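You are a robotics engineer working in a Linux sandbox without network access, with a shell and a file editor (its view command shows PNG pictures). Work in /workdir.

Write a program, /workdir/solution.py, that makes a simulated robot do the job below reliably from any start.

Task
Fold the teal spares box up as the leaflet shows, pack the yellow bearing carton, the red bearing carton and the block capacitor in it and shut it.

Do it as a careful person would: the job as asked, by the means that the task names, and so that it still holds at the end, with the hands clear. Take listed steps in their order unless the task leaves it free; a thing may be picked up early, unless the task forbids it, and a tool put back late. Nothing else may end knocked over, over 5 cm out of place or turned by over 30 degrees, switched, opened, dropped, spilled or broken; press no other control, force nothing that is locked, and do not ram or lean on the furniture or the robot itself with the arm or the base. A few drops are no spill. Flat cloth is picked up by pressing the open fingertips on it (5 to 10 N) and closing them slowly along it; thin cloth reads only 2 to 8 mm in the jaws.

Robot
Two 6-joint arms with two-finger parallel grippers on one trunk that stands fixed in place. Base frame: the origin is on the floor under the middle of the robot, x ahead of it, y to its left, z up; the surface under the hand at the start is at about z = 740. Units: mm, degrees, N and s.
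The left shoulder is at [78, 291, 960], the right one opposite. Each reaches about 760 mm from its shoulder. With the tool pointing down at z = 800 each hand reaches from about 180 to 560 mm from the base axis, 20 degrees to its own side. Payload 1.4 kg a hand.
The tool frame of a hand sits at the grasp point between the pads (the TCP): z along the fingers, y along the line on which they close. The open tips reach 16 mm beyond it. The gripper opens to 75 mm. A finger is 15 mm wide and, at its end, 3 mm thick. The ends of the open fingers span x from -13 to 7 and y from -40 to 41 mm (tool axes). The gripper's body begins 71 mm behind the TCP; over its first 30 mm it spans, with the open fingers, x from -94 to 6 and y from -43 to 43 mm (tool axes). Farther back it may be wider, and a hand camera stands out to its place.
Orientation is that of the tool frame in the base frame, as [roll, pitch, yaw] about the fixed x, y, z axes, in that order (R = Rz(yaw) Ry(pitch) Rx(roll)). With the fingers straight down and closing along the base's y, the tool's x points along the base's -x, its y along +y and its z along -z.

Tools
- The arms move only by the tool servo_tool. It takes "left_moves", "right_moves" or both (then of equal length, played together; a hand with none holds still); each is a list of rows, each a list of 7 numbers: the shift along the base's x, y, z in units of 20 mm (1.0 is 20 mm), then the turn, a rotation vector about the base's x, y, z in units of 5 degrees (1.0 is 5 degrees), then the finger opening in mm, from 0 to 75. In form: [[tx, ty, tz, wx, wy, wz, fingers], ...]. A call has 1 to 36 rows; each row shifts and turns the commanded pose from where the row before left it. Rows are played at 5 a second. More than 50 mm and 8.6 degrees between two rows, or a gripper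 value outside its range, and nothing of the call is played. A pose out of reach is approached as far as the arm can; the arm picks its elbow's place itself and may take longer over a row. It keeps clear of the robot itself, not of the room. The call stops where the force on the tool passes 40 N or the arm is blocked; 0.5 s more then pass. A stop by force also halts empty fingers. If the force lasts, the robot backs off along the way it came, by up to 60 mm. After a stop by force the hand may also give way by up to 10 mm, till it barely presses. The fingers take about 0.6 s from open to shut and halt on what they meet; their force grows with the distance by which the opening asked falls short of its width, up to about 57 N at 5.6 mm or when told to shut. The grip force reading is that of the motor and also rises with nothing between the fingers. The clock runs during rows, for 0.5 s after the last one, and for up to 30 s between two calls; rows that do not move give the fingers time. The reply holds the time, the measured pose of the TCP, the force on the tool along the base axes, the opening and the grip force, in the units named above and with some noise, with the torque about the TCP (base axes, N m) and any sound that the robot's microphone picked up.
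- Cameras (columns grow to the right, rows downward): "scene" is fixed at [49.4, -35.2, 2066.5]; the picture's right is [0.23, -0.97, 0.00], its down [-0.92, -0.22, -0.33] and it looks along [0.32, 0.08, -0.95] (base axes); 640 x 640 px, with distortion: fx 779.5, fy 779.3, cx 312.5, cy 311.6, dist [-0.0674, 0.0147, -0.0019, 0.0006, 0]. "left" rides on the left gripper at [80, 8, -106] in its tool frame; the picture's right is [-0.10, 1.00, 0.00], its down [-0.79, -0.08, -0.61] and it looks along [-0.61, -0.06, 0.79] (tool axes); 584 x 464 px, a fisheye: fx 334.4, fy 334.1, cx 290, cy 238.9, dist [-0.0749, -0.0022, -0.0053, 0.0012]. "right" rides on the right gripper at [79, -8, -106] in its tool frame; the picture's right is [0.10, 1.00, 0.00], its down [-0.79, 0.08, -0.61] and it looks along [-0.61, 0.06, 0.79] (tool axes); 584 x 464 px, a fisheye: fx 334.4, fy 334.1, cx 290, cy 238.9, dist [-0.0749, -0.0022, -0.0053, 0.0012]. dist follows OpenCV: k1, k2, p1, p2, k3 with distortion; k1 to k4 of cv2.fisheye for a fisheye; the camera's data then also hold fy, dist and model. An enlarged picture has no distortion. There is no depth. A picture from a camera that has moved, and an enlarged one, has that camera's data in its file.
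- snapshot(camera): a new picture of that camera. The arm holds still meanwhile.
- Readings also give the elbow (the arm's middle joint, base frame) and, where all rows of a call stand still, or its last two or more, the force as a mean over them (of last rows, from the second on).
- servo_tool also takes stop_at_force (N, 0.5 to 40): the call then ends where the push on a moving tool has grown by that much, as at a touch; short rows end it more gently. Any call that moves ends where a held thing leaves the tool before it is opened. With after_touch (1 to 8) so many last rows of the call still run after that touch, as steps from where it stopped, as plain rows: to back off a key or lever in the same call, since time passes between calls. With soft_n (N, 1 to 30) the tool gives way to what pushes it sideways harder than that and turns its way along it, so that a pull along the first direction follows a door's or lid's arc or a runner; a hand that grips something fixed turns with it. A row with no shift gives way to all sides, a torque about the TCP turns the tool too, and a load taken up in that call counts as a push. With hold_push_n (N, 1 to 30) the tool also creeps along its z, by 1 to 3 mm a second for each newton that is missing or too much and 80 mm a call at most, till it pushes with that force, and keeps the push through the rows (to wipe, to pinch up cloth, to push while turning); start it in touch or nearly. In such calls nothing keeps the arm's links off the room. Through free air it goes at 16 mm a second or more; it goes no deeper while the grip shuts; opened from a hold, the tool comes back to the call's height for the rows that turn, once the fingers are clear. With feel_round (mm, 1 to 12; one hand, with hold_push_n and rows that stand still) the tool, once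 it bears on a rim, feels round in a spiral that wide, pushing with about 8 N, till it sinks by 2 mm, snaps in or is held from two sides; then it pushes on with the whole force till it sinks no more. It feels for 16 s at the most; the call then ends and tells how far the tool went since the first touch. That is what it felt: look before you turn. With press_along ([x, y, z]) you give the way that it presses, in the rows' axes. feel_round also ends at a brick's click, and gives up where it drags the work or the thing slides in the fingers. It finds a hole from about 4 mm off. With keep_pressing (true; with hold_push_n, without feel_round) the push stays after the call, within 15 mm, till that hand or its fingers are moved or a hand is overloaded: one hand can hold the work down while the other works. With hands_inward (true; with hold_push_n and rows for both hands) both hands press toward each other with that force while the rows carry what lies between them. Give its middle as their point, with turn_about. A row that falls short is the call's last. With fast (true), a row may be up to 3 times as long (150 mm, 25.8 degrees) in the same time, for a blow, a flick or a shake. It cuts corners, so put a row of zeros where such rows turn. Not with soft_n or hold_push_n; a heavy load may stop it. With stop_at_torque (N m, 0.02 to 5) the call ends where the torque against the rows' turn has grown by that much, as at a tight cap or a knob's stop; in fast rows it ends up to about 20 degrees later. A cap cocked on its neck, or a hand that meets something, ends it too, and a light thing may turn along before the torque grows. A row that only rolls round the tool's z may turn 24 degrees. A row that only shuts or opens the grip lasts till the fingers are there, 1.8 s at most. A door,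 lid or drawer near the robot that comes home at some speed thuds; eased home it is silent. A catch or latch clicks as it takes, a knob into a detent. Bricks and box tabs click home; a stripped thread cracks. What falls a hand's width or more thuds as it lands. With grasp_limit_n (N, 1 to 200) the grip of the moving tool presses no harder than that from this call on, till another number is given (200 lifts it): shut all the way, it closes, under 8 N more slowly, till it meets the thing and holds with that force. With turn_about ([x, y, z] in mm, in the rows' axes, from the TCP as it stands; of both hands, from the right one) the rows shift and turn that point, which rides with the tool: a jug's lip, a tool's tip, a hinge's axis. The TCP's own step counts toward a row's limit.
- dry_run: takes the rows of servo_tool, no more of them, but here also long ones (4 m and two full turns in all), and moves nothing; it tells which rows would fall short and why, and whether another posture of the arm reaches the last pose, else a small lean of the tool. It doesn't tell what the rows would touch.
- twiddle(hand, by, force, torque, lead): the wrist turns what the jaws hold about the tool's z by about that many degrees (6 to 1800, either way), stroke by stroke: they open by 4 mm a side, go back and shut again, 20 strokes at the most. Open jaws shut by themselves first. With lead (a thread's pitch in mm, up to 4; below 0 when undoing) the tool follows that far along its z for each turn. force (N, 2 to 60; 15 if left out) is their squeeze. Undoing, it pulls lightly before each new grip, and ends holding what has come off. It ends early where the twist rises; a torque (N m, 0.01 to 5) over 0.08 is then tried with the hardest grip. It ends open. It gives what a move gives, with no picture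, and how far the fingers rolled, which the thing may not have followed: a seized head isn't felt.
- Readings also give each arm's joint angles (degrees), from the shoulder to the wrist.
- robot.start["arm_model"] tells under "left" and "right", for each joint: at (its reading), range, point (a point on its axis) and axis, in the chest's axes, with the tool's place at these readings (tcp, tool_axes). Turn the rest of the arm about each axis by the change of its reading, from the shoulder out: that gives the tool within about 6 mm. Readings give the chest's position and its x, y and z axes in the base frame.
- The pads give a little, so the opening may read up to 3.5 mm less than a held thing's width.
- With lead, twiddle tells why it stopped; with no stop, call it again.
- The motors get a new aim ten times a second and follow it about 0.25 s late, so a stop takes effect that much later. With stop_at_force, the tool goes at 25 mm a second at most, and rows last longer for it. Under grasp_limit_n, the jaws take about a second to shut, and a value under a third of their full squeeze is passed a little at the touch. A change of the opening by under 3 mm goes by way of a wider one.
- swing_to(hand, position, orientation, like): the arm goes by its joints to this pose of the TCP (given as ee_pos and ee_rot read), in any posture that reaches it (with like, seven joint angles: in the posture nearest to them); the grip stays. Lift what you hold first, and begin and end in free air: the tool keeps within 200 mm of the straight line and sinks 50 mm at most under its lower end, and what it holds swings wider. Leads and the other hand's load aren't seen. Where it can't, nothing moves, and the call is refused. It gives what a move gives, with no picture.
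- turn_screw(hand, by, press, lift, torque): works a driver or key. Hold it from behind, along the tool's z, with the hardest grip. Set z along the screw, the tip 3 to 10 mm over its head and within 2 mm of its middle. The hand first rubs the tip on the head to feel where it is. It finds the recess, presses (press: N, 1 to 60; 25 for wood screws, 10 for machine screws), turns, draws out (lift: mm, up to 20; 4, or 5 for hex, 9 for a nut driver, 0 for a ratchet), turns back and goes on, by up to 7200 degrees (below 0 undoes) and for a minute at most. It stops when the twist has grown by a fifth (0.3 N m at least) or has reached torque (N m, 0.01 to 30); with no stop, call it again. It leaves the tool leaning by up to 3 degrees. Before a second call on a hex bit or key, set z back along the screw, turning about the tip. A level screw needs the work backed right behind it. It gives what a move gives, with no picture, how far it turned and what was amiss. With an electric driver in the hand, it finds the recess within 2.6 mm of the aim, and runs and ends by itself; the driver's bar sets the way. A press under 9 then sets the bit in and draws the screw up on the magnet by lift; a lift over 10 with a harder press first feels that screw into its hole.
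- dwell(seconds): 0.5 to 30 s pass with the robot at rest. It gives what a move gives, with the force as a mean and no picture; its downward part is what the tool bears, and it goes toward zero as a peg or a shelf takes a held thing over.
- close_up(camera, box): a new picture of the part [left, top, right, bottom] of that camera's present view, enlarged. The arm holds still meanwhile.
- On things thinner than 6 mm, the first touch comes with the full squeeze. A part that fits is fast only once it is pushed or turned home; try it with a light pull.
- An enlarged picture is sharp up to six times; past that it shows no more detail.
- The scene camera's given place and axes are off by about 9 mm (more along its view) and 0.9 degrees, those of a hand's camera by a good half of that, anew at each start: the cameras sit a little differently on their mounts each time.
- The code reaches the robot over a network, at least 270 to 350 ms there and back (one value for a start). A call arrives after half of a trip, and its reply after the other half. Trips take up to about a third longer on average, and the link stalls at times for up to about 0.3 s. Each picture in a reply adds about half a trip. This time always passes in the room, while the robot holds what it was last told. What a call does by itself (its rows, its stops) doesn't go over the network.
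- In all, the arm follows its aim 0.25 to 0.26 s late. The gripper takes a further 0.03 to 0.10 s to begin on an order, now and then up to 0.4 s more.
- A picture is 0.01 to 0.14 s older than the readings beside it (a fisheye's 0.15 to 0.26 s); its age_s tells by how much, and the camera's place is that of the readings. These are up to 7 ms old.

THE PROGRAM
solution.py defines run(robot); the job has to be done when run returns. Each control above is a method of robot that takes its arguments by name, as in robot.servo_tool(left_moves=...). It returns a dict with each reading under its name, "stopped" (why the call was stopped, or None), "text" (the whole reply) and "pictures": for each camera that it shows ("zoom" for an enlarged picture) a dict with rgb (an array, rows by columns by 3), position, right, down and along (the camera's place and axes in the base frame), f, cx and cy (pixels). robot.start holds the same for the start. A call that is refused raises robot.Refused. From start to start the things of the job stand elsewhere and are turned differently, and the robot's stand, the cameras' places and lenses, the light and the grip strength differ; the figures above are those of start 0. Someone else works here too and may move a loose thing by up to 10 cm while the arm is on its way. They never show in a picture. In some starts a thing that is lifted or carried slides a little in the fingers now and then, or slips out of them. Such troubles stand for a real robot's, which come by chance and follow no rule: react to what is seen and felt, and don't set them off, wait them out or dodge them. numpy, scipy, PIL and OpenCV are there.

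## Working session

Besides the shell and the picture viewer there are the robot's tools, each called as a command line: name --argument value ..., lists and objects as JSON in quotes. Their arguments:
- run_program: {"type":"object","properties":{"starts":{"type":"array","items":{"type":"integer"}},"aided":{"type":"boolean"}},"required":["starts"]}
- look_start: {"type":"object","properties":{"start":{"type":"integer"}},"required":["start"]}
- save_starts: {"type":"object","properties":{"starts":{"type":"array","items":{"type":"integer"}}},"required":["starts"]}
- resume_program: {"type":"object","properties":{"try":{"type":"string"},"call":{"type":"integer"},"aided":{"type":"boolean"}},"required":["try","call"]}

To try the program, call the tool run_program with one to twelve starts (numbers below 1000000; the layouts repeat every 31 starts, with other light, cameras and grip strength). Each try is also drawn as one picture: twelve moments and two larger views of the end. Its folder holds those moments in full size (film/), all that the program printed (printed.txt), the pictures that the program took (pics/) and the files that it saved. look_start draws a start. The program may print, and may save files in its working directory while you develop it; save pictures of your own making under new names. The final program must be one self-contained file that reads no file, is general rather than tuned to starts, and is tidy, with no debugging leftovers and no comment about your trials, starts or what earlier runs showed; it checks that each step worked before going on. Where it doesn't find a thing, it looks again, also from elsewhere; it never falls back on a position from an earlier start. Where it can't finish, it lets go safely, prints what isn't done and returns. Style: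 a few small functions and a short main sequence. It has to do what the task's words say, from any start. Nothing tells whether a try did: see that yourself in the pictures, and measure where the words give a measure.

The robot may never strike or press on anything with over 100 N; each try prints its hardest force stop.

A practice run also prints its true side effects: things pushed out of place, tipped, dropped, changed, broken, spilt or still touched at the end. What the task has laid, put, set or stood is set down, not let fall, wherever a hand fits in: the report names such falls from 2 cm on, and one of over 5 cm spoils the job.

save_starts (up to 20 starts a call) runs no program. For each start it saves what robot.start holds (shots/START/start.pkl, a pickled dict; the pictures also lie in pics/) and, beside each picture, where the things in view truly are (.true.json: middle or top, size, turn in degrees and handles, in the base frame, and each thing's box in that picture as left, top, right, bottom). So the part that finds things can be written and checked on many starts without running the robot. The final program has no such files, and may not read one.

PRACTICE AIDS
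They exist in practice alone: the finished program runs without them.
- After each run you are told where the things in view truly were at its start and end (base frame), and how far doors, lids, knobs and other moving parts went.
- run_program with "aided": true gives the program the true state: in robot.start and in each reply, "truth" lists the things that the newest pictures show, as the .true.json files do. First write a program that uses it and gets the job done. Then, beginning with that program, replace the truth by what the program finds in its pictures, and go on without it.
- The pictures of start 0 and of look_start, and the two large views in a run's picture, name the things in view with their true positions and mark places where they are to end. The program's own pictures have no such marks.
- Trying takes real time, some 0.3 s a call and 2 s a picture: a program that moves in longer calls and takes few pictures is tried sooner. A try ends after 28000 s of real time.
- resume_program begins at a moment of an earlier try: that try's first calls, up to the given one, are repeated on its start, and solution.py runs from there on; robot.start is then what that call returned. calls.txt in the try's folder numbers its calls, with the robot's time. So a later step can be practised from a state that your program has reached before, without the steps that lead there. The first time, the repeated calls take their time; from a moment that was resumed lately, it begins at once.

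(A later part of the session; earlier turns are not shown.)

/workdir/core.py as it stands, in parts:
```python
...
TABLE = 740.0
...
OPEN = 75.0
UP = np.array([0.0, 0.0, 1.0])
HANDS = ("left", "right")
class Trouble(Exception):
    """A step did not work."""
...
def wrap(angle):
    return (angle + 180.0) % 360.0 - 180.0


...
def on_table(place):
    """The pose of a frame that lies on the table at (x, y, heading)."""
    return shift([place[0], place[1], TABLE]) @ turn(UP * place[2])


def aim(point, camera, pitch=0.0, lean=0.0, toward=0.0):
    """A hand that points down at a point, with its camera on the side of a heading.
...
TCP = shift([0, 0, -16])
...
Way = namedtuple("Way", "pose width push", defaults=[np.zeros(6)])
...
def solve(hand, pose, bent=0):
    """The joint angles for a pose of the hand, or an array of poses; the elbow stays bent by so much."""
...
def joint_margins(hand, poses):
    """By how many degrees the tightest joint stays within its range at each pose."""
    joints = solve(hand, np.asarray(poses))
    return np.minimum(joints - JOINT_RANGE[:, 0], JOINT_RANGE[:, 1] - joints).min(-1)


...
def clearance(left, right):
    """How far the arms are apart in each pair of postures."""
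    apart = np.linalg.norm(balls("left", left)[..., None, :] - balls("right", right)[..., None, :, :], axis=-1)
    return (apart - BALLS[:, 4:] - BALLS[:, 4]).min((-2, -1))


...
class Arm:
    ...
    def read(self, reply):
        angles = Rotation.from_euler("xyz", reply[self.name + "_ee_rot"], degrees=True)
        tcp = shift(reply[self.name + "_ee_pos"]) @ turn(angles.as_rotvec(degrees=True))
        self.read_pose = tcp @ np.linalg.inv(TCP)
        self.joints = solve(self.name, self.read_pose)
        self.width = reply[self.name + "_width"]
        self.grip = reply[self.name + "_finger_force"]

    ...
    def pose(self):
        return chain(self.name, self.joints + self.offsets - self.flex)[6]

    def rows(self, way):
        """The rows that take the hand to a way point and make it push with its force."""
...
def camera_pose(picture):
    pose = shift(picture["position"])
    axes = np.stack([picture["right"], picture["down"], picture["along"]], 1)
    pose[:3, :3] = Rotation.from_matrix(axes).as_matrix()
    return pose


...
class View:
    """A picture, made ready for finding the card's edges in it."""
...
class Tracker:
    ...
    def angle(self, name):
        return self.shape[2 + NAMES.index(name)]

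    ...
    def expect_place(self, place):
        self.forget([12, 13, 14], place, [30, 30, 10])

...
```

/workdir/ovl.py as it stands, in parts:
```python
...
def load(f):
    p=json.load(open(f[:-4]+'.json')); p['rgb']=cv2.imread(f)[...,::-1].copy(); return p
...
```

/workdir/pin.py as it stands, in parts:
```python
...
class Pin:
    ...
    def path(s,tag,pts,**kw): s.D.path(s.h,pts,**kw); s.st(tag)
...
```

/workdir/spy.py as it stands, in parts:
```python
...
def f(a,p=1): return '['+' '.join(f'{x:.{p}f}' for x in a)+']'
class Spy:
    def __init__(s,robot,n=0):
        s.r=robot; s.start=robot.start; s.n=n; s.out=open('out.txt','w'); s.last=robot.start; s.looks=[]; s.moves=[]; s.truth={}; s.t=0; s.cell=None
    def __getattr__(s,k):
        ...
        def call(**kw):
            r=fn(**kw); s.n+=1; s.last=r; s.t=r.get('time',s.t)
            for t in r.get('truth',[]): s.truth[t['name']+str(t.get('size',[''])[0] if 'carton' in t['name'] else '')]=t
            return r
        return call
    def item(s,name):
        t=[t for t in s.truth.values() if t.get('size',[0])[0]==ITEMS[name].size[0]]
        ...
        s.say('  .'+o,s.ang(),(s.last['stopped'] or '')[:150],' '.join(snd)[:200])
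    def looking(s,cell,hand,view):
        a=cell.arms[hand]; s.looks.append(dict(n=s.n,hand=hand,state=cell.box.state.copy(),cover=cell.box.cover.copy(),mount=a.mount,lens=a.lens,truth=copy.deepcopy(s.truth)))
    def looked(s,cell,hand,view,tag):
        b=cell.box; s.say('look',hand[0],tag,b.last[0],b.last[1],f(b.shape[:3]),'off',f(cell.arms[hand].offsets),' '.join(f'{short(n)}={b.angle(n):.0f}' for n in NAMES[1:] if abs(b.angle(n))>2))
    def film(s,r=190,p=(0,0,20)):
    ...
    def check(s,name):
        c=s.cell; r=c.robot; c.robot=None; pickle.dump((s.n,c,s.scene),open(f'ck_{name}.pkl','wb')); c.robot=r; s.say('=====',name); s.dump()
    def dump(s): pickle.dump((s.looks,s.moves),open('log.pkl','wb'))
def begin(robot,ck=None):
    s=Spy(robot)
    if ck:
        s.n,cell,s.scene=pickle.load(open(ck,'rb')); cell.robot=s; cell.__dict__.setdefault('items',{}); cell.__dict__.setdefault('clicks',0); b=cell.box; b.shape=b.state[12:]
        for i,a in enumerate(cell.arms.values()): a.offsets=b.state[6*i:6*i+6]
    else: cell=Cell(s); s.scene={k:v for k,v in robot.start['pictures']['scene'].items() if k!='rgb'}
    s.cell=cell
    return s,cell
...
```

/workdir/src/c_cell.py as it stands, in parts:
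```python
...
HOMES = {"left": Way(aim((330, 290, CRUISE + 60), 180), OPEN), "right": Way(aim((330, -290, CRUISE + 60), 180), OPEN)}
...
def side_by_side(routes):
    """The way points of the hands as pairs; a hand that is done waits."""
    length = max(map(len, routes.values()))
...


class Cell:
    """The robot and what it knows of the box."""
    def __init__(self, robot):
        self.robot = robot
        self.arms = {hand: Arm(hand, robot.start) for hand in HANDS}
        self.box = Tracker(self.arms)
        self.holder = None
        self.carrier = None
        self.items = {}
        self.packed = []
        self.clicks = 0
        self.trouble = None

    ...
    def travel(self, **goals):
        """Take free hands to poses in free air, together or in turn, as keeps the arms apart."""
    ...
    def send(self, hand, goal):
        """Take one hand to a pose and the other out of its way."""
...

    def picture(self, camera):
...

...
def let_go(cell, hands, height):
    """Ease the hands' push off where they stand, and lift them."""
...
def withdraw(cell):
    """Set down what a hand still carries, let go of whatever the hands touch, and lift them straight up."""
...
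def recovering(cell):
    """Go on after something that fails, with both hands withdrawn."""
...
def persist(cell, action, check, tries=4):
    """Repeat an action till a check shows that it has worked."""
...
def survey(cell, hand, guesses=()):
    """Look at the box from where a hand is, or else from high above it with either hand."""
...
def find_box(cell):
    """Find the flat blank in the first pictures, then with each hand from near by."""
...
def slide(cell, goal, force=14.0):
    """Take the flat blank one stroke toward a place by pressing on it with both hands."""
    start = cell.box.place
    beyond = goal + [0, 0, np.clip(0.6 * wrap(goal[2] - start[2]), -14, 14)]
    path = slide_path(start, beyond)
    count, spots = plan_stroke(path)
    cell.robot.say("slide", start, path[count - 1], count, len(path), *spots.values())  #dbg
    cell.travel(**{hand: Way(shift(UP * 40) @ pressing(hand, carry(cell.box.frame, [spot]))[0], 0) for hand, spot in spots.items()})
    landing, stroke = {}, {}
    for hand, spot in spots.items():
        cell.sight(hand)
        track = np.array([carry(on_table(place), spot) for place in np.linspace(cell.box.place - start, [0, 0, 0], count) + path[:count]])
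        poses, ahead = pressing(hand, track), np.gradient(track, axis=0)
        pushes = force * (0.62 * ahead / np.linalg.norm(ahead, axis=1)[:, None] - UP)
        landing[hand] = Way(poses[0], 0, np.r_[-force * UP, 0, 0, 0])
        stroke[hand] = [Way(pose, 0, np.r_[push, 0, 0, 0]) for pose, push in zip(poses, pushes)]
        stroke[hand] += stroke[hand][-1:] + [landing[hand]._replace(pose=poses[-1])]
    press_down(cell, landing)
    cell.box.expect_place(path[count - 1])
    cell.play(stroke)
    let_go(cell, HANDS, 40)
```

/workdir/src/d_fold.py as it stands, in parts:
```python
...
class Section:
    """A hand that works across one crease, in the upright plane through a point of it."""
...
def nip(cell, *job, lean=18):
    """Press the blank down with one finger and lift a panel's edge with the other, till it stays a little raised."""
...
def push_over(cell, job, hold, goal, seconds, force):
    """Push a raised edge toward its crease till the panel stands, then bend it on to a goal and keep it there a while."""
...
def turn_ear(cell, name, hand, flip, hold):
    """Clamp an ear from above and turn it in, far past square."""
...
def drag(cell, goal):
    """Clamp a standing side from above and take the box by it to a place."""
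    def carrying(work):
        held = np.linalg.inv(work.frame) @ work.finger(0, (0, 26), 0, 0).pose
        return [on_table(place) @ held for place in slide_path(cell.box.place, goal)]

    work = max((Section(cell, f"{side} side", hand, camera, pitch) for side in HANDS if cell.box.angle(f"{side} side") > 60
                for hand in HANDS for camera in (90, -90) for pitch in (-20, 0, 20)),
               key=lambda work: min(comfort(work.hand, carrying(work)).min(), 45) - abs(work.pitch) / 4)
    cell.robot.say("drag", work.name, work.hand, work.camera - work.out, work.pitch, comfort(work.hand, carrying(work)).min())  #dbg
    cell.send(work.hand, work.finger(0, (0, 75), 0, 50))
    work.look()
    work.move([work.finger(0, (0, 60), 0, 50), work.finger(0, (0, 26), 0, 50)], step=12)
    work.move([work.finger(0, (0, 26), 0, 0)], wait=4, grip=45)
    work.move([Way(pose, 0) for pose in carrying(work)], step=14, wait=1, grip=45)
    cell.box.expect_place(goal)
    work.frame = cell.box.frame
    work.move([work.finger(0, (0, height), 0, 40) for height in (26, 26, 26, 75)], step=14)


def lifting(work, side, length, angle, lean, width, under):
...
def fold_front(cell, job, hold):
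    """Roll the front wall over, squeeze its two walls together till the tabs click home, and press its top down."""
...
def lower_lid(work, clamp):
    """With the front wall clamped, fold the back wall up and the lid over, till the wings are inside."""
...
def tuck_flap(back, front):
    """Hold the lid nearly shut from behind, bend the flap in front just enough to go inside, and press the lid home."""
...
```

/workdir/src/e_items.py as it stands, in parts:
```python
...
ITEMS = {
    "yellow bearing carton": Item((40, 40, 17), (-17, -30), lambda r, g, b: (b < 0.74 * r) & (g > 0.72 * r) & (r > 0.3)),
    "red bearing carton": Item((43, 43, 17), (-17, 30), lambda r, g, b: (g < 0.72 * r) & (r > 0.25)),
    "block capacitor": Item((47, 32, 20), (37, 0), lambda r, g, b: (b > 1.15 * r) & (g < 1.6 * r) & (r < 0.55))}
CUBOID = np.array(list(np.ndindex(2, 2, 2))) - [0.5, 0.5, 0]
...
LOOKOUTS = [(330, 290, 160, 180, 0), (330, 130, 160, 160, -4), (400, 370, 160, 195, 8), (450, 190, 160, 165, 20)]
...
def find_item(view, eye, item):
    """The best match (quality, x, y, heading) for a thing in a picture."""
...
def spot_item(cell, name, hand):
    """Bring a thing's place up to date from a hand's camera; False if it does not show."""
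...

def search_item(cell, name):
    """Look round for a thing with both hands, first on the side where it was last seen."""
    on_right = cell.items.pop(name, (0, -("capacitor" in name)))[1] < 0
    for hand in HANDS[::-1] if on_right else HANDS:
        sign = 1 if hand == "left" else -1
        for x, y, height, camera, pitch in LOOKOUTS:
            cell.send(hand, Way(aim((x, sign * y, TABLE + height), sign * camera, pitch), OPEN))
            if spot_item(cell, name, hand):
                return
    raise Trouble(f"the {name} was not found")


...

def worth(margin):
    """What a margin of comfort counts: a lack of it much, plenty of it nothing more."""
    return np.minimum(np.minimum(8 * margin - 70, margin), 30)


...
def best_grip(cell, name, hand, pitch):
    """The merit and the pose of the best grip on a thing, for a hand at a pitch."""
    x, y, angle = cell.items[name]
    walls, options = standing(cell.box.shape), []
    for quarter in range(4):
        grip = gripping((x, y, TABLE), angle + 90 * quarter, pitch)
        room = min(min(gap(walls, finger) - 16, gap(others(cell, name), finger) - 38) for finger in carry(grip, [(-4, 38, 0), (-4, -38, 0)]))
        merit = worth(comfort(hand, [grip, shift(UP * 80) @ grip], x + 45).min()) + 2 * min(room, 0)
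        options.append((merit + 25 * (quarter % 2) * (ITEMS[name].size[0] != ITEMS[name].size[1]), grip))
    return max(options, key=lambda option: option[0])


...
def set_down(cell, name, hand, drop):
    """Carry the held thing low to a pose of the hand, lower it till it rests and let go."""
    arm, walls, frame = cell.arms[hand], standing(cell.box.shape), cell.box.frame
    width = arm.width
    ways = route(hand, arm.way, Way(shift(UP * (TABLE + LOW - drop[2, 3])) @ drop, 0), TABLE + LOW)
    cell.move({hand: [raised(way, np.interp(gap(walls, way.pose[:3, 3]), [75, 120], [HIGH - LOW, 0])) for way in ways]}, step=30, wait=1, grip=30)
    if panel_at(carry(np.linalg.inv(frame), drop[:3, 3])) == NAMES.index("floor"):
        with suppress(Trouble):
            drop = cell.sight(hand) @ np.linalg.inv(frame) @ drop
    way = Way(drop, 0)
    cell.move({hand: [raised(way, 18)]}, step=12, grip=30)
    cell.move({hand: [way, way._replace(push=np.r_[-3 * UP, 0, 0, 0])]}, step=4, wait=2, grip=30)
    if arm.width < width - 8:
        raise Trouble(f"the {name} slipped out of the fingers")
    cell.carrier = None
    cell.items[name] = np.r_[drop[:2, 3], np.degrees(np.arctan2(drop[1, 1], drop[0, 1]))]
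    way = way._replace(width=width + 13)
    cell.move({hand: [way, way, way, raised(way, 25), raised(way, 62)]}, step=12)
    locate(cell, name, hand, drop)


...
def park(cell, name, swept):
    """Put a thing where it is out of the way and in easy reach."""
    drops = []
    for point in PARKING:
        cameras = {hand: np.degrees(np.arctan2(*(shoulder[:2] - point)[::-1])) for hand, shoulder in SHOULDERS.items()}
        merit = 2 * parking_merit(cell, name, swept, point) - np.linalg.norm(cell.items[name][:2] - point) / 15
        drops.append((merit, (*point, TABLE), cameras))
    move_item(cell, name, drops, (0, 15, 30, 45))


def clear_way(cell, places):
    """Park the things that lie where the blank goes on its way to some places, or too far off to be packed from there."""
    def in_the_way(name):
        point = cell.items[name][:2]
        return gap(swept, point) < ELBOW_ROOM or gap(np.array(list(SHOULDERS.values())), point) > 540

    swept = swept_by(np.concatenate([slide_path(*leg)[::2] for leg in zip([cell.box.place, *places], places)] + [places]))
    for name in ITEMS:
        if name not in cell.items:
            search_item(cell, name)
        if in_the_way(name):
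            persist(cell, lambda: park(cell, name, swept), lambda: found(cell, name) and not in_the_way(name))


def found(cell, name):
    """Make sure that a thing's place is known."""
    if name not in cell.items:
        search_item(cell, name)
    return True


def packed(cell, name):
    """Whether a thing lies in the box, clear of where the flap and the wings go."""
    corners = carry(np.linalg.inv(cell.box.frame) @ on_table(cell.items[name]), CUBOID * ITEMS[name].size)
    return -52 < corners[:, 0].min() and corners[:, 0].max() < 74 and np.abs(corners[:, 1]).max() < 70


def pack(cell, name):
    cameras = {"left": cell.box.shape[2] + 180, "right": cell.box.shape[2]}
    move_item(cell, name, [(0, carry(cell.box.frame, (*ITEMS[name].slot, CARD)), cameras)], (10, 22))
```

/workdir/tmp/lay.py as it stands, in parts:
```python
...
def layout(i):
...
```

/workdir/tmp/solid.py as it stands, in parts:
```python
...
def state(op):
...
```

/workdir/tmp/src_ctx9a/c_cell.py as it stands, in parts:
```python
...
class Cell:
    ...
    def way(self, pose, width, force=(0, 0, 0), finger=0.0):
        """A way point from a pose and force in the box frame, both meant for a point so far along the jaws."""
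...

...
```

```bash
cd /workdir && python3 - <<'E'
def sub(t,a,b,n=1):
    assert t.count(a)==n,(a,t.count(a)); return t.replace(a,b)
t=open('src/e_items.py').read()
a=t.index("def search_item"); b=t.index("def worth")
t=t[:a]+'''def place_of(cell, name):
    """Where a thing lies; if that is not known, both hands look round for it."""
    if name in cell.items or any(spot_item(cell, name, hand) for hand in HANDS):
        return cell.items[name]
    for x, y, height, camera, pitch in LOOKOUTS:
        for hand, sign in zip(HANDS, (1, -1)):
            cell.send(hand, Way(aim((x, sign * y, TABLE + height), sign * camera, pitch), OPEN))
            if spot_item(cell, name, hand):
                return cell.items[name]
    raise Trouble(f"the {name} was not found")


def find_items(cell):
    """Note the things that show plainly in the first pictures."""
    views = [View(picture) for picture in cell.robot.start["pictures"].values()]
    for name, item in ITEMS.items():
        quality, *place = max(find_item(view, camera_pose(view.picture), item) for view in views)
        cell.robot.say("   first", name, 100 * quality, np.array(place), cell.robot.item(name))  #dbg
        if quality > 0.78:
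            cell.items[name] = np.array(place)


'''+t[b:]
t=sub(t,"""            return
    search_item(cell, name)
""","""            return
    del cell.items[name]
    place_of(cell, name)
""")
t=sub(t,"    x, y, angle = cell.items[name]\n","    x, y, angle = place_of(cell, name)\n")
t=sub(t,"np.linalg.norm(cell.items[name][:2] - point) / 15","np.linalg.norm(place_of(cell, name)[:2] - point) / 15")
t=sub(t,"    width = arm.width\n","    width = arm.width\n    del cell.items[name]\n")
t=sub(t,"        point = cell.items[name][:2]\n","        point = place_of(cell, name)\n")
t=sub(t,"""    for name in ITEMS:
        if name not in cell.items:
            search_item(cell, name)
        if in_the_way(name):
            persist(cell, lambda: park(cell, name, swept), lambda: found(cell, name) and not in_the_way(name))
""","""    for name in [name for name in ITEMS if in_the_way(name)]:
        persist(cell, lambda: park(cell, name, swept), lambda: not in_the_way(name))
""")
a=t.index("def found("); b=t.index("def packed")
t=t[:a]+t[b:]
t=sub(t,"on_table(cell.items[name]), CUBOID","on_table(place_of(cell, name)), CUBOID")
t=sub(t,"""def pack(cell, name):
""","""def put_in(cell, name):
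""")
open('src/e_items.py','w').write(t)
t=open('src/c_cell.py').read()
t=sub(t,"        self.packed = []\n","")
t=sub(t,"""    cell.play(stroke)
    let_go(cell, HANDS, 40)
""","""    cell.play(stroke)
    let_go(cell, HANDS, 40)
    survey(cell, "left")
""")
open('src/c_cell.py','w').write(t)
t=open('src/d_fold.py').read()
t=sub(t,"""for height in (26, 26, 26, 75)], step=14)
""","""for height in (26, 26, 26, 75)], step=14)
    survey(cell, work.hand)
""")
open('src/d_fold.py','w').write(t)
open('src/f_main.py','w').write('''

# ---------------------------------------------------------------- the job

# Where the box has to lie for the arms to reach their work: x, y and the heading of the lid.
STATIONS = np.array([[390.0, -60, -45], [362, -28, -25], [360, 45, -82], [360, 85, -82]])
# How far a panel is bent, for how many seconds and with what force, and the least angle that it has to keep.
Bend = namedtuple("Bend", "goal seconds force least")
SIDE, WING, FLAP = Bend(147, 16, 13, 83), Bend(170, 0, 7.5, 89), Bend(88, 0, 4, 35)
# For each panel: the station, the hand, its camera's side and its pitches for nipping and for pushing, and the other
# hand's hold, which is a spot and a posture.
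FLAPS = {
    "right side": (0, "right", -90, 0, -30, ((0, 10), -120, 0, 22, 180), SIDE),
    "left side": (1, "left", 90, 3, 0, ((0, -30), 0, 0, 12, -120), SIDE),
    "left wing": (3, "right", 90, 0, -30, ((200, -30), 150, 0, 22, 180), WING),
    "right wing": (3, "right", -90, -5, -30, ((200, 10), -120, 0, 22, 180), WING),
    "flap": (3, "right", -90, 5, 0, ((140, 0), 120, 0, 22, 180), FLAP)}
# For each ear: the hand, its camera's side and the other hand's hold.
EARS = {
    "left back ear": ("right", 0, ((-150, 0), -120, 0, 0, 0)),
    "right back ear": ("right", 180, ((-150, 0), -90, 0, 12, 180)),
    "left front ear": ("left", 0, ((160, 0), -150, 0, 0, 0)),
    "right front ear": ("left", 180, ((220, 0), -150, 0, 0, 0))}


def bring(cell, station):
    """Have the box lie at a station; while its front is still flat, nothing may lie in its way."""
    def there():
        miss = cell.box.place - STATIONS[station]
        return np.linalg.norm(miss[:2]) < 20 and abs(wrap(miss[2])) < 6

    if station < 3:
        clear_way(cell, STATIONS[station:3])
    if not there():
        move = drag if max(cell.box.angle(f"{side} side") for side in HANDS) > 60 else slide
        persist(cell, lambda: move(cell, STATIONS[station]), there, tries=12)


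def seen_angle(cell, hand, name):
    survey(cell, hand, [{name: angle} for angle in range(0, 101, 25)])
    return cell.box.angle(name)


def find(cell, _):
    find_items(cell)
    find_box(cell)


def fold_flap(cell, name):
    station, hand, camera, nip_pitch, pitch, hold, bend = FLAPS[name]

    def fold():
        bring(cell, station)
        if cell.box.angle(name) < 20:
            nip(cell, name, hand, camera, nip_pitch)
        push_over(cell, (name, hand, camera, pitch), hold, *bend[:3])

    persist(cell, fold, lambda: seen_angle(cell, hand, name) > bend.least)


def fold_ear(cell, name):
    def fold():
        bring(cell, 2)
        turn_ear(cell, name, *EARS[name])

    persist(cell, fold, lambda: seen_angle(cell, EARS[name][0], name) > 78)


def fold_wall(cell, name):
    strip = (name, "wall top", "inner wall")

    def fold():
        bring(cell, 2)
        if sum(map(cell.box.angle, strip)) < 22:
            nip(cell, "inner wall", "left", 90, 0, lean=32)
        fold_front(cell, (name, "left", 90, -15), ((40, 0), -120, 0, 22, -60))

    def locked():
        shapes = [(0, 0, 0), (10, 5, 15), (35, 5, 15), (50, 35, 25), (80, 65, 50)]
        survey(cell, "left", [dict(zip(strip, shape)) for shape in shapes if cell.clicks < 2])
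        return cell.clicks >= 2

    cell.clicks = 0
    persist(cell, fold, locked)


def pack(cell, name):
    persist(cell, lambda: put_in(cell, name), lambda: packed(cell, name), tries=5)


def shut(cell, name):
    def close():
        bring(cell, 3)
        back = Section(cell, "back wall", "right", -90, 20)
        lower_lid(back, Section(cell, "front wall", "left", 90, -24))
        tuck_flap(back, Section(cell, "back wall", "left", -90, -10))

    def stays_shut():
        cell.robot.dwell(seconds=5)
        shapes = [(0, 0), (25, 10), (48, 15), (48, 45), (86, 78)]
        survey(cell, "left", [{"back wall": wall, name: lid} for wall, lid in shapes])
        return cell.box.angle("back wall") + cell.box.angle(name) > 172

    persist(cell, close, stays_shut, tries=3)


STEPS = [("find", find, "box"), ("fold", fold_flap, "right side"), ("fold", fold_flap, "left side"),
         *[("fold", fold_ear, name) for name in EARS], ("fold", fold_wall, "front wall"),
         *[("fold", fold_flap, name) for name in ("left wing", "right wing", "flap")],
         *[("pack", pack, name) for name in ITEMS], ("shut", shut, "lid")]


def run(robot):
    cell = Cell(robot)
    for number, (_, step, name) in enumerate(STEPS):
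        try:
            step(cell, name)
        except Trouble as trouble:
            print(f"Stopped, as {trouble}. Not done:", ", ".join(f"{verb} the {name}" for verb, _, name in STEPS[number:]))
            break
    with recovering(cell):
        withdraw(cell)
        cell.travel(**HOMES)
''')
t=open('spy.py').read()
t=sub(t,"s.t=0; s.cell=None","s.t=0; s.cell=None; s.Refused=robot.Refused; s.note(robot.start)")
t=sub(t,"""            for t in r.get('truth',[]): s.truth[t['name']+str(t.get('size',[''])[0] if 'carton' in t['name'] else '')]=t
            return r
        return call
""","""            s.note(r)
            return r
        return call
    def note(s,r):
        for t in r.get('truth',[]): s.truth[t['name']+str(t.get('size',[''])[0] if 'carton' in t['name'] else '')]=t
""")
t=sub(t,"def looking(s,cell,hand,view):","def looking(s,cell,hand,view,guesses=()):")
t=sub(t,"truth=copy.deepcopy(s.truth)))","truth=copy.deepcopy(s.truth),guesses=guesses,pic={k:(cv2.imencode('.png',v)[1] if k=='rgb' else v) for k,v in view.picture.items()}))")
t=sub(t,"def looked(s,cell,hand,view,tag):","def looked(s,cell,hand):")
t=sub(t,"s.say('look',hand[0],tag,b.last[0],b.last[1],","s.looks[-1]['after']=b.state.copy(); s.say('look',hand[0],b.last[0],b.last[1],str(b.last[2]).replace(',',''),")
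t=sub(t,"cell.__dict__.setdefault('clicks',0);","cell.__dict__.setdefault('clicks',0); cell.__dict__.setdefault('carrier',None);")
t+='''def job(s,after=None,until=None,extra=()):
    """run core.STEPS with checkpoints"""
    import traceback
    seq=[(n.replace(' ','_').split('_bearing')[0],fn,n) for _,fn,n in STEPS]; names=[q[0] for q in seq]
    for key,fn,n in seq[names.index(after)+1 if after else 0:names.index(until)+1 if until else None]:
        try: fn(s.cell,n)
        except Trouble as e: s.say('GAVE UP',key,e); break
        except Exception: s.say('EXC',traceback.format_exc()[-900:]); break
        s.check(key)
    else: s.say('ALL DONE')
    s.dump()
'''
open('spy.py','w').write(t)
E
./build.py && python3 -m pyflakes core.py 2>/dev/null; cat > tmp/sim1.py <<'E'
"""offline: kinematic run of the first part on all layouts"""
import sys,pickle,time; sys.path.insert(0,'/workdir'); sys.path.insert(0,'/workdir/tmp')
from spy import *
import core
from lay import layout
class Fake:
    class Refused(Exception): pass
    def __init__(s,start): s.start=start; s.log=[]
    def say(s,*a): s.log.append(' '.join(f(x,0) if isinstance(x,np.ndarray) else f'{x:.0f}' if isinstance(x,float) else str(x) for x in a))
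    def __getattr__(s,k): return lambda *a,**kw: None
def make(i):
    st=pickle.load(open(f'/workdir/shots/{i}/start.pkl','rb')); r=Fake(st); c=Cell(r); b,items,_=layout(i)
    c.box.expect_place(b); c.items={k:v.astype(float) for k,v in items.items()}; c.worst=[99,99]; c.rows=0; c.trace=[]
    def play(routes,grip=200):
        cl=[];cf=[]
        for ways in side_by_side(routes):
            for h,w in ways.items():
                a=c.arms[h]; c.rows+=len(a.rows(w))/len(ways); a.joints=a.wanted+a.flex; a.width=w.width if w.width>0 or c.carrier!=h else 40; cf.append(joint_margins(h,[w.pose])[0])
            cl.append(clearance(*[solve(h,c.arms[h].command@np.linalg.inv(TCP)) for h in HANDS]))
        c.worst=[min(c.worst[0],min(cl)),min(c.worst[1],min(cf))]; c.rows+=5
        if min(cl)<12 or min(cf)<2: r.say('  !! clear',min(cl),'margin',min(cf),*[c.arms[h].way.pose[:3,3] for h in routes],*[c.arms[h].wanted for h in routes])
    c.play=play; c.look=lambda *a,**k:None; c.settle=lambda a:None
    return c
core.spot_item=lambda cell,name,hand: True
if __name__=='__main__':
  for i in eval(sys.argv[1]):
    c=make(i); t=time.time(); start=c.box.place; items=dict(c.items)
    c.travel(**HOMES); c.robot.log=[]
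    try: bring(c,0)
    except Trouble as e: c.robot.say('FAIL',e)
    print(i,start,f'worst {c.worst[0]:.0f} {c.worst[1]:.0f} {c.rows/5:.0f}s cpu {time.time()-t:.0f}'); print('\n'.join('    '+l for l in c.robot.log))
    pickle.dump((start,items,c.items),open(f'/workdir/tmp/s1_{i}.pkl','wb'))
E
(python3 tmp/sim1.py "range(0,31,2)" > tmp/s1a.txt 2>&1 &  python3 tmp/sim1.py "range(1,31,2)" > tmp/s1b.txt 2>&1; wait); cat tmp/s1a.txt tmp/s1b.txt | cut -c1-170 | sed 's/ bearing carton//'
```

```text
0 [426.2 -35.3  19.8] worst 62 7 88s cpu 5
    move yellow left 15 85 [360 330 745]
    move block capacitor right 0 116 [510 -390 744]
    slide [426 -35 20] [390 -60 -59] 22 22 [-95 100 3] [92 -100 3]
    slide [390 -60 -59] [390 -60 -37] 7 7 [-45 0 3] [225 0 3]
    slide [390 -60 -37] [390 -60 -50] 5 5 [-45 0 3] [225 0 3]
2 [372.5 -83.  -74.8] worst 39 5 104s cpu 6
    move yellow left 0 96 [330 300 744]
    move red left 45 89 [540 210 748]
    move block capacitor left 45 81 [480 300 748]
    slide [373 -83 -75] [390 -60 -31] 13 13 [-45 0 3] [225 0 3]
    slide [390 -60 -31] [390 -60 -53] 7 7 [-45 0 3] [225 0 3]
    slide [390 -60 -53] [390 -60 -40] 5 5 [-45 0 3] [225 0 3]
4 [298.4  11.7   1. ] worst 36 1 102s cpu 5
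    move yellow left 0 92 [450 300 744]
    move red left 45 91 [540 210 748]
    move block capacitor right 0 112 [300 -330 744]
    slide [298 12 1] [390 -60 -59] 21 21 [0 100 3] [170 0 3]
    slide [390 -60 -59] [390 -60 -37] 7 7 [-45 0 3] [225 0 3]
    slide [390 -60 -37] [390 -60 -50] 5 5 [-45 0 3] [225 0 3]
6 [362.7 -47.9 -18.4] worst 73 13 107s cpu 7
    move yellow left 15 85 [360 330 745]
    move red left 15 95 [480 270 745]
    move block capacitor right 0 119 [480 -390 744]
    slide [363 -48 -18] [390 -60 -59] 12 12 [-95 100 3] [170 0 3]
    slide [390 -60 -59] [390 -60 -37] 7 7 [-45 0 3] [225 0 3]
    slide [390 -60 -37] [390 -60 -50] 5 5 [-45 0 3] [225 0 3]
8 [ 490.1 -126.    99.6] worst -21 -0 118s cpu 9
    move red left 45 75 [540 360 748]
    move block capacitor right 45 74 [330 300 748]
      !! clear -21 margin 13 [330 300 772] [66 69 38 28 -0 -0]
      !! clear -17 margin 18 [330 300 766] [66 69 38 28 -0 -0]
      !! clear -13 margin 18 [330 300 748] [66 71 38 25 -0 -0]
      !! clear -21 margin 16 [330 300 810] [66 65 36 34 -0 -0]
      !! clear -18 margin 16 [330 300 810] [330 290 885] [66 65 36 34 -0 -0] [-2 12 96 72 -0 -2]
    slide [490 -126 100] [331 -244 11] 25 44 [92 100 3] [-45 0 3]
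      !! clear -17 margin 14 [498 -170 783] [15 52 56 65 -0 15]
    slide [331 -244 11] [390 -60 -59] 28 28 [0 100 3] [225 0 3]
      !! clear 41 margin -0 [330 290 885] [-2 12 96 72 -0 -2]
    slide [390 -60 -59] [390 -60 -37] 7 7 [-45 0 3] [225 0 3]
    slide [390 -60 -37] [390 -60 -50] 5 5 [-45 0 3] [225 0 3]
10 [460.6  63.8 -63.8] worst 83 5 78s cpu 5
    move yellow left 45 86 [540 360 748]
    move red left 15 93 [420 330 745]
    slide [461 64 -64] [390 -60 -34] 18 18 [-45 0 3] [225 0 3]
    slide [390 -60 -34] [390 -60 -52] 6 6 [-45 0 3] [225 0 3]
    slide [390 -60 -52] [390 -60 -41] 4 4 [-45 0 3] [225 0 3]
12 [463.4  41.1 -30.3] worst 84 13 72s cpu 4
    move red left 30 83 [390 330 747]
    move block capacitor right 0 102 [300 -330 744]
    slide [463 41 -30] [390 -60 -54] 15 15 [-150 0 3] [92 -100 3]
    slide [390 -60 -54] [390 -60 -40] 5 5 [-45 0 3] [225 0 3]
14 [ 414.8 -160.9  -47. ] worst 99 8 39s cpu 3
    move red left 0 97 [450 300 744]
    slide [415 -161 -47] [390 -60 -44] 12 12 [-150 0 3] [170 0 3]
16 [327.3 -21.2 -12.3] worst 25 -4 100s cpu 6
    move yellow left 0 93 [300 300 744]
    move red left 0 95 [450 300 744]
    move block capacitor right 0 119 [390 -360 744]
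    slide [327 -21 -12] [390 -60 -59] 16 16 [-45 0 3] [225 0 3]
      !! clear 36 margin -4 [283 -12 783] [547 -69 783] [-49 40 79 61 -0 -49] [23 68 27 72 -0 23]
    slide [390 -60 -59] [390 -60 -37] 7 7 [-45 0 3] [225 0 3]
    slide [390 -60 -37] [390 -60 -50] 5 5 [-45 0 3] [225 0 3]
18 [ 343.   -23.8 -103.8] worst 36 -20 106s cpu 6
    move yellow left 0 91 [450 300 744]
    move red left 45 84 [540 210 748]
    move block capacitor right 15 -328 [540 -390 745]
      !! clear 381 margin -20 [723 -255 807] [330 290 885] [4 72 17 84 13 61] [-2 12 96 72 -0 -2]
      !! clear 398 margin -20 [723 -255 771] [4 75 17 81 13 61]
      !! clear 404 margin -20 [723 -255 745] [4 78 17 78 13 61]
      !! clear 409 margin -20 [723 -255 745] [4 78 17 78 13 61]
      !! clear 401 margin -20 [540 -390 772] [-11 52 59 54 0 -0]
    slide [343 -24 -104] [390 -60 -31] 21 21 [-45 0 3] [225 0 3]
    slide [390 -60 -31] [390 -60 -53] 7 7 [-45 0 3] [225 0 3]
    slide [390 -60 -53] [390 -60 -40] 5 5 [-45 0 3] [225 0 3]
20 [ 402.9  -59.1 -131. ] worst 22 -6 64s cpu 4
    move block capacitor right 15 94 [570 -390 745]
    slide [403 -59 -131] [390 -60 -31] 28 28 [-45 0 3] [170 0 3]
    slide [390 -60 -31] [390 -60 -53] 7 7 [-45 0 3] [225 0 3]
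      !! clear 40 margin -6 [351 -37 783] [583 -176 783] [-45 48 64 63 0 -45] [12 68 25 72 -0 12]
    slide [390 -60 -53] [390 -60 -40] 5 5 [-45 0 3] [225 0 3]
22 [483.5   1.6 -67. ] worst 56 7 58s cpu 5
    move block capacitor right 0 117 [300 -330 744]
    slide [484 2 -67] [390 -60 -32] 16 16 [-45 0 3] [225 0 3]
    slide [390 -60 -32] [390 -60 -53] 7 7 [-45 0 3] [225 0 3]
    slide [390 -60 -53] [390 -60 -40] 5 5 [-45 0 3] [225 0 3]
24 [337.6  85.   -7.9] worst 72 2 84s cpu 6
    move red left 0 96 [330 300 744]
    move block capacitor right 0 114 [480 -390 744]
    slide [338 85 -8] [390 -60 -59] 22 22 [0 100 3] [92 -100 3]
    slide [390 -60 -59] [390 -60 -37] 7 7 [-45 0 3] [225 0 3]
    slide [390 -60 -37] [390 -60 -50] 5 5 [-45 0 3] [225 0 3]
26 [324.3 -61.9   2.4] worst 26 2 107s cpu 5
    move yellow left 0 97 [450 300 744]
    move red left 0 88 [330 300 744]
    move block capacitor right 15 111 [540 -390 745]
    slide [324 -62 2] [390 -60 -59] 19 19 [0 100 3] [170 0 3]
    slide [390 -60 -59] [390 -60 -37] 7 7 [-45 0 3] [225 0 3]
    slide [390 -60 -37] [390 -60 -50] 5 5 [-45 0 3] [225 0 3]
28 [ 424.3 -132.3   73.9] worst 43 -0 97s cpu 6
    move red left 0 92 [330 300 744]
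    move block capacitor right 15 57 [570 -390 745]
    slide [424 -132 74] [308 -243 4] 20 37 [92 100 3] [0 -100 3]
    slide [308 -243 4] [390 -60 -59] 27 27 [0 100 3] [225 0 3]
      !! clear 43 margin -0 [301 -143 783] [532 -228 783] [-57 54 54 60 1 -57] [8 55 50 65 -0 8]
    slide [390 -60 -59] [390 -60 -37] 7 7 [-45 0 3] [225 0 3]
    slide [390 -60 -37] [390 -60 -50] 5 5 [-45 0 3] [225 0 3]
30 [318.8 -86.  -13.1] worst 72 7 82s cpu 4
    move yellow left 0 89 [330 300 744]
    move block capacitor right 45 106 [540 -390 748]
    slide [319 -86 -13] [390 -60 -59] 16 16 [0 100 3] [225 0 3]
    slide [390 -60 -59] [390 -60 -37] 7 7 [-45 0 3] [225 0 3]
    slide [390 -60 -37] [390 -60 -50] 5 5 [-45 0 3] [225 0 3]
1 [337.3 -51.5 -93.7] worst 34 0 108s cpu 7
    move yellow left 0 95 [300 300 744]
    move red left 15 94 [480 270 745]
    move block capacitor right 15 98 [570 -390 745]
    slide [337 -52 -94] [390 -60 -31] 19 19 [-45 0 3] [225 0 3]
    slide [390 -60 -31] [390 -60 -53] 7 7 [-45 0 3] [225 0 3]
    slide [390 -60 -53] [390 -60 -40] 5 5 [-45 0 3] [225 0 3]
3 [ 349.9 -139.1   52.3] worst 43 -0 118s cpu 9
    move yellow left 45 86 [540 210 748]
    move red left 0 94 [300 300 744]
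    move block capacitor right 45 53 [570 -390 748]
    slide [350 -139 52] [290 -219 -9] 18 32 [92 100 3] [92 -100 3]
    slide [290 -219 -9] [390 -60 -59] 24 24 [0 100 3] [225 0 3]
      !! clear 71 margin -0 [306 -120 783] [513 -253 783] [-55 52 58 60 1 -55] [5 53 55 66 -0 5]
    slide [390 -60 -59] [390 -60 -37] 7 7 [-45 0 3] [225 0 3]
    slide [390 -60 -37] [390 -60 -50] 5 5 [-45 0 3] [225 0 3]
5 [310.9  76.7 -27.1] worst 32 4 107s cpu 6
    move yellow left 0 95 [330 300 744]
    move red left 45 88 [540 210 748]
    move block capacitor right 0 120 [510 -390 744]
    slide [311 77 -27] [390 -60 -56] 19 19 [0 0 3] [225 0 3]
    slide [390 -60 -56] [390 -60 -39] 6 6 [-45 0 3] [225 0 3]
    slide [390 -60 -39] [390 -60 -49] 4 4 [-45 0 3] [225 0 3]
7 [366.7 101.2  13.9] worst 73 8 83s cpu 5
    move yellow left 0 96 [360 330 744]
    move block capacitor right 0 110 [390 -360 744]
    slide [367 101 14] [390 -60 -59] 26 26 [0 100 3] [92 -100 3]
    slide [390 -60 -59] [390 -60 -37] 7 7 [-45 0 3] [225 0 3]
    slide [390 -60 -37] [390 -60 -50] 5 5 [-45 0 3] [225 0 3]
9 [306.1 -43.6 -84.1] worst 45 5 62s cpu 3
    move yellow left 0 -100 [300 300 744]
    slide [306 -44 -84] [390 -60 -31] 18 18 [-45 0 3] [225 0 3]
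    slide [390 -60 -31] [390 -60 -53] 7 7 [-45 0 3] [225 0 3]
    slide [390 -60 -53] [390 -60 -40] 5 5 [-45 0 3] [225 0 3]
11 [301.2 -67.1   2.8] worst 24 11 84s cpu 5
    move red left 45 91 [540 210 748]
    move block capacitor right 0 120 [510 -390 744]
    slide [301 -67 3] [390 -60 -59] 20 20 [0 100 3] [225 0 3]
    slide [390 -60 -59] [390 -60 -37] 7 7 [-45 0 3] [225 0 3]
    slide [390 -60 -37] [390 -60 -50] 5 5 [-45 0 3] [225 0 3]
13 [424.6 -49.5  -9.9] worst 22 1 100s cpu 7
    move yellow left 45 85 [540 270 748]
    move red left 0 93 [330 300 744]
    move block capacitor right 0 116 [390 -360 744]
    slide [425 -50 -10] [390 -60 -59] 15 15 [-150 45 3] [95 0 3]
    slide [390 -60 -59] [390 -60 -37] 7 7 [-45 0 3] [225 0 3]
    slide [390 -60 -37] [390 -60 -50] 5 5 [-45 0 3] [225 0 3]
15 [ 471.8 -115.3  -18.9] worst 26 5 83s cpu 5
    move yellow left 0 89 [450 300 744]
    move red left 45 81 [540 210 748]
    slide [472 -115 -19] [390 -60 -59] 16 16 [-150 0 3] [95 0 3]
    slide [390 -60 -59] [390 -60 -37] 7 7 [-45 0 3] [225 0 3]
    slide [390 -60 -37] [390 -60 -50] 5 5 [-45 0 3] [225 0 3]
17 [ 419.4 -136.5  -20.8] worst 72 3 82s cpu 5
    move yellow left 30 85 [480 270 747]
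    move block capacitor right 30 111 [480 -390 747]
    slide [419 -137 -21] [390 -60 -59] 14 14 [-150 45 3] [170 0 3]
    slide [390 -60 -59] [390 -60 -37] 7 7 [-45 0 3] [225 0 3]
    slide [390 -60 -37] [390 -60 -50] 5 5 [-45 0 3] [225 0 3]
19 [427.4 -17.4  54.4] worst 42 13 88s cpu 5
    move yellow left 45 88 [540 360 748]
    move block capacitor right 30 104 [540 -390 747]
    slide [427 -17 54] [390 -60 -59] 32 32 [0 100 3] [0 -100 3]
    slide [390 -60 -59] [390 -60 -37] 7 7 [-45 0 3] [225 0 3]
    slide [390 -60 -37] [390 -60 -50] 5 5 [-45 0 3] [225 0 3]
21 [294.9  30.7  11.7] worst 42 5 73s cpu 4
    move red left 0 94 [450 300 744]
    move block capacitor right 15 106 [540 -390 745]
    slide [295 31 12] [339 -66 -37] 17 24 [92 100 3] [92 -100 3]
    slide [339 -66 -37] [390 -60 -50] 8 8 [-45 0 3] [225 0 3]
23 [ 467.  -170.7    5.1] worst -17 7 84s cpu 5
    move yellow left 0 86 [300 300 744]
    move red left 0 85 [450 300 744]
    slide [467 -171 5] [390 -60 -59] 23 23 [-150 0 3] [95 0 3]
      !! clear -17 margin 7 [318 -184 783] [562 -162 783] [-58 64 34 68 1 -58] [14 61 39 66 -0 14]
      !! clear -3 margin 17 [313 69 743] [439 -141 743] [-38 39 92 49 -0 -38] [21 51 68 59 -0 21]
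    slide [390 -60 -59] [390 -60 -37] 7 7 [-45 0 3] [225 0 3]
    slide [390 -60 -37] [390 -60 -50] 5 5 [-45 0 3] [225 0 3]
25 [415.3  30.7 -20.2] worst 59 -20 83s cpu 4
    move yellow left 45 82 [540 330 748]
    move block capacitor right 0 -315 [510 -390 744]
      !! clear 359 margin -20 [733 -196 806] [330 290 885] [5 73 17 90 0 83] [-2 12 96 72 0 -2]
      !! clear 364 margin -20 [733 -196 770] [5 76 17 87 0 83]
      !! clear 369 margin -20 [733 -196 744] [5 78 17 85 0 83]
      !! clear 373 margin -20 [733 -196 744] [5 78 17 85 0 83]
      !! clear 366 margin -20 [510 -390 772] [-11 63 38 78 0 -0]
    slide [415 31 -20] [390 -60 -59] 15 15 [-150 45 3] [95 0 3]
    slide [390 -60 -59] [390 -60 -37] 7 7 [-45 0 3] [225 0 3]
    slide [390 -60 -37] [390 -60 -50] 5 5 [-45 0 3] [225 0 3]
27 [ 381.6 -102.2  -98.1] worst 73 5 83s cpu 5
    move red left 45 88 [540 210 748]
    move block capacitor right 45 79 [570 -390 748]
    slide [382 -102 -98] [390 -60 -31] 19 19 [-45 0 3] [225 0 3]
    slide [390 -60 -31] [390 -60 -53] 7 7 [-45 0 3] [225 0 3]
    slide [390 -60 -53] [390 -60 -40] 5 5 [-45 0 3] [225 0 3]
29 [498.1 -46.8 -51.9] worst 99 7 62s cpu 3
    move yellow left 0 80 [300 300 744]
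    move red left 15 89 [480 270 745]
    slide [498 -47 -52] [390 -60 -41] 13 13 [-150 45 3] [95 0 3]
```

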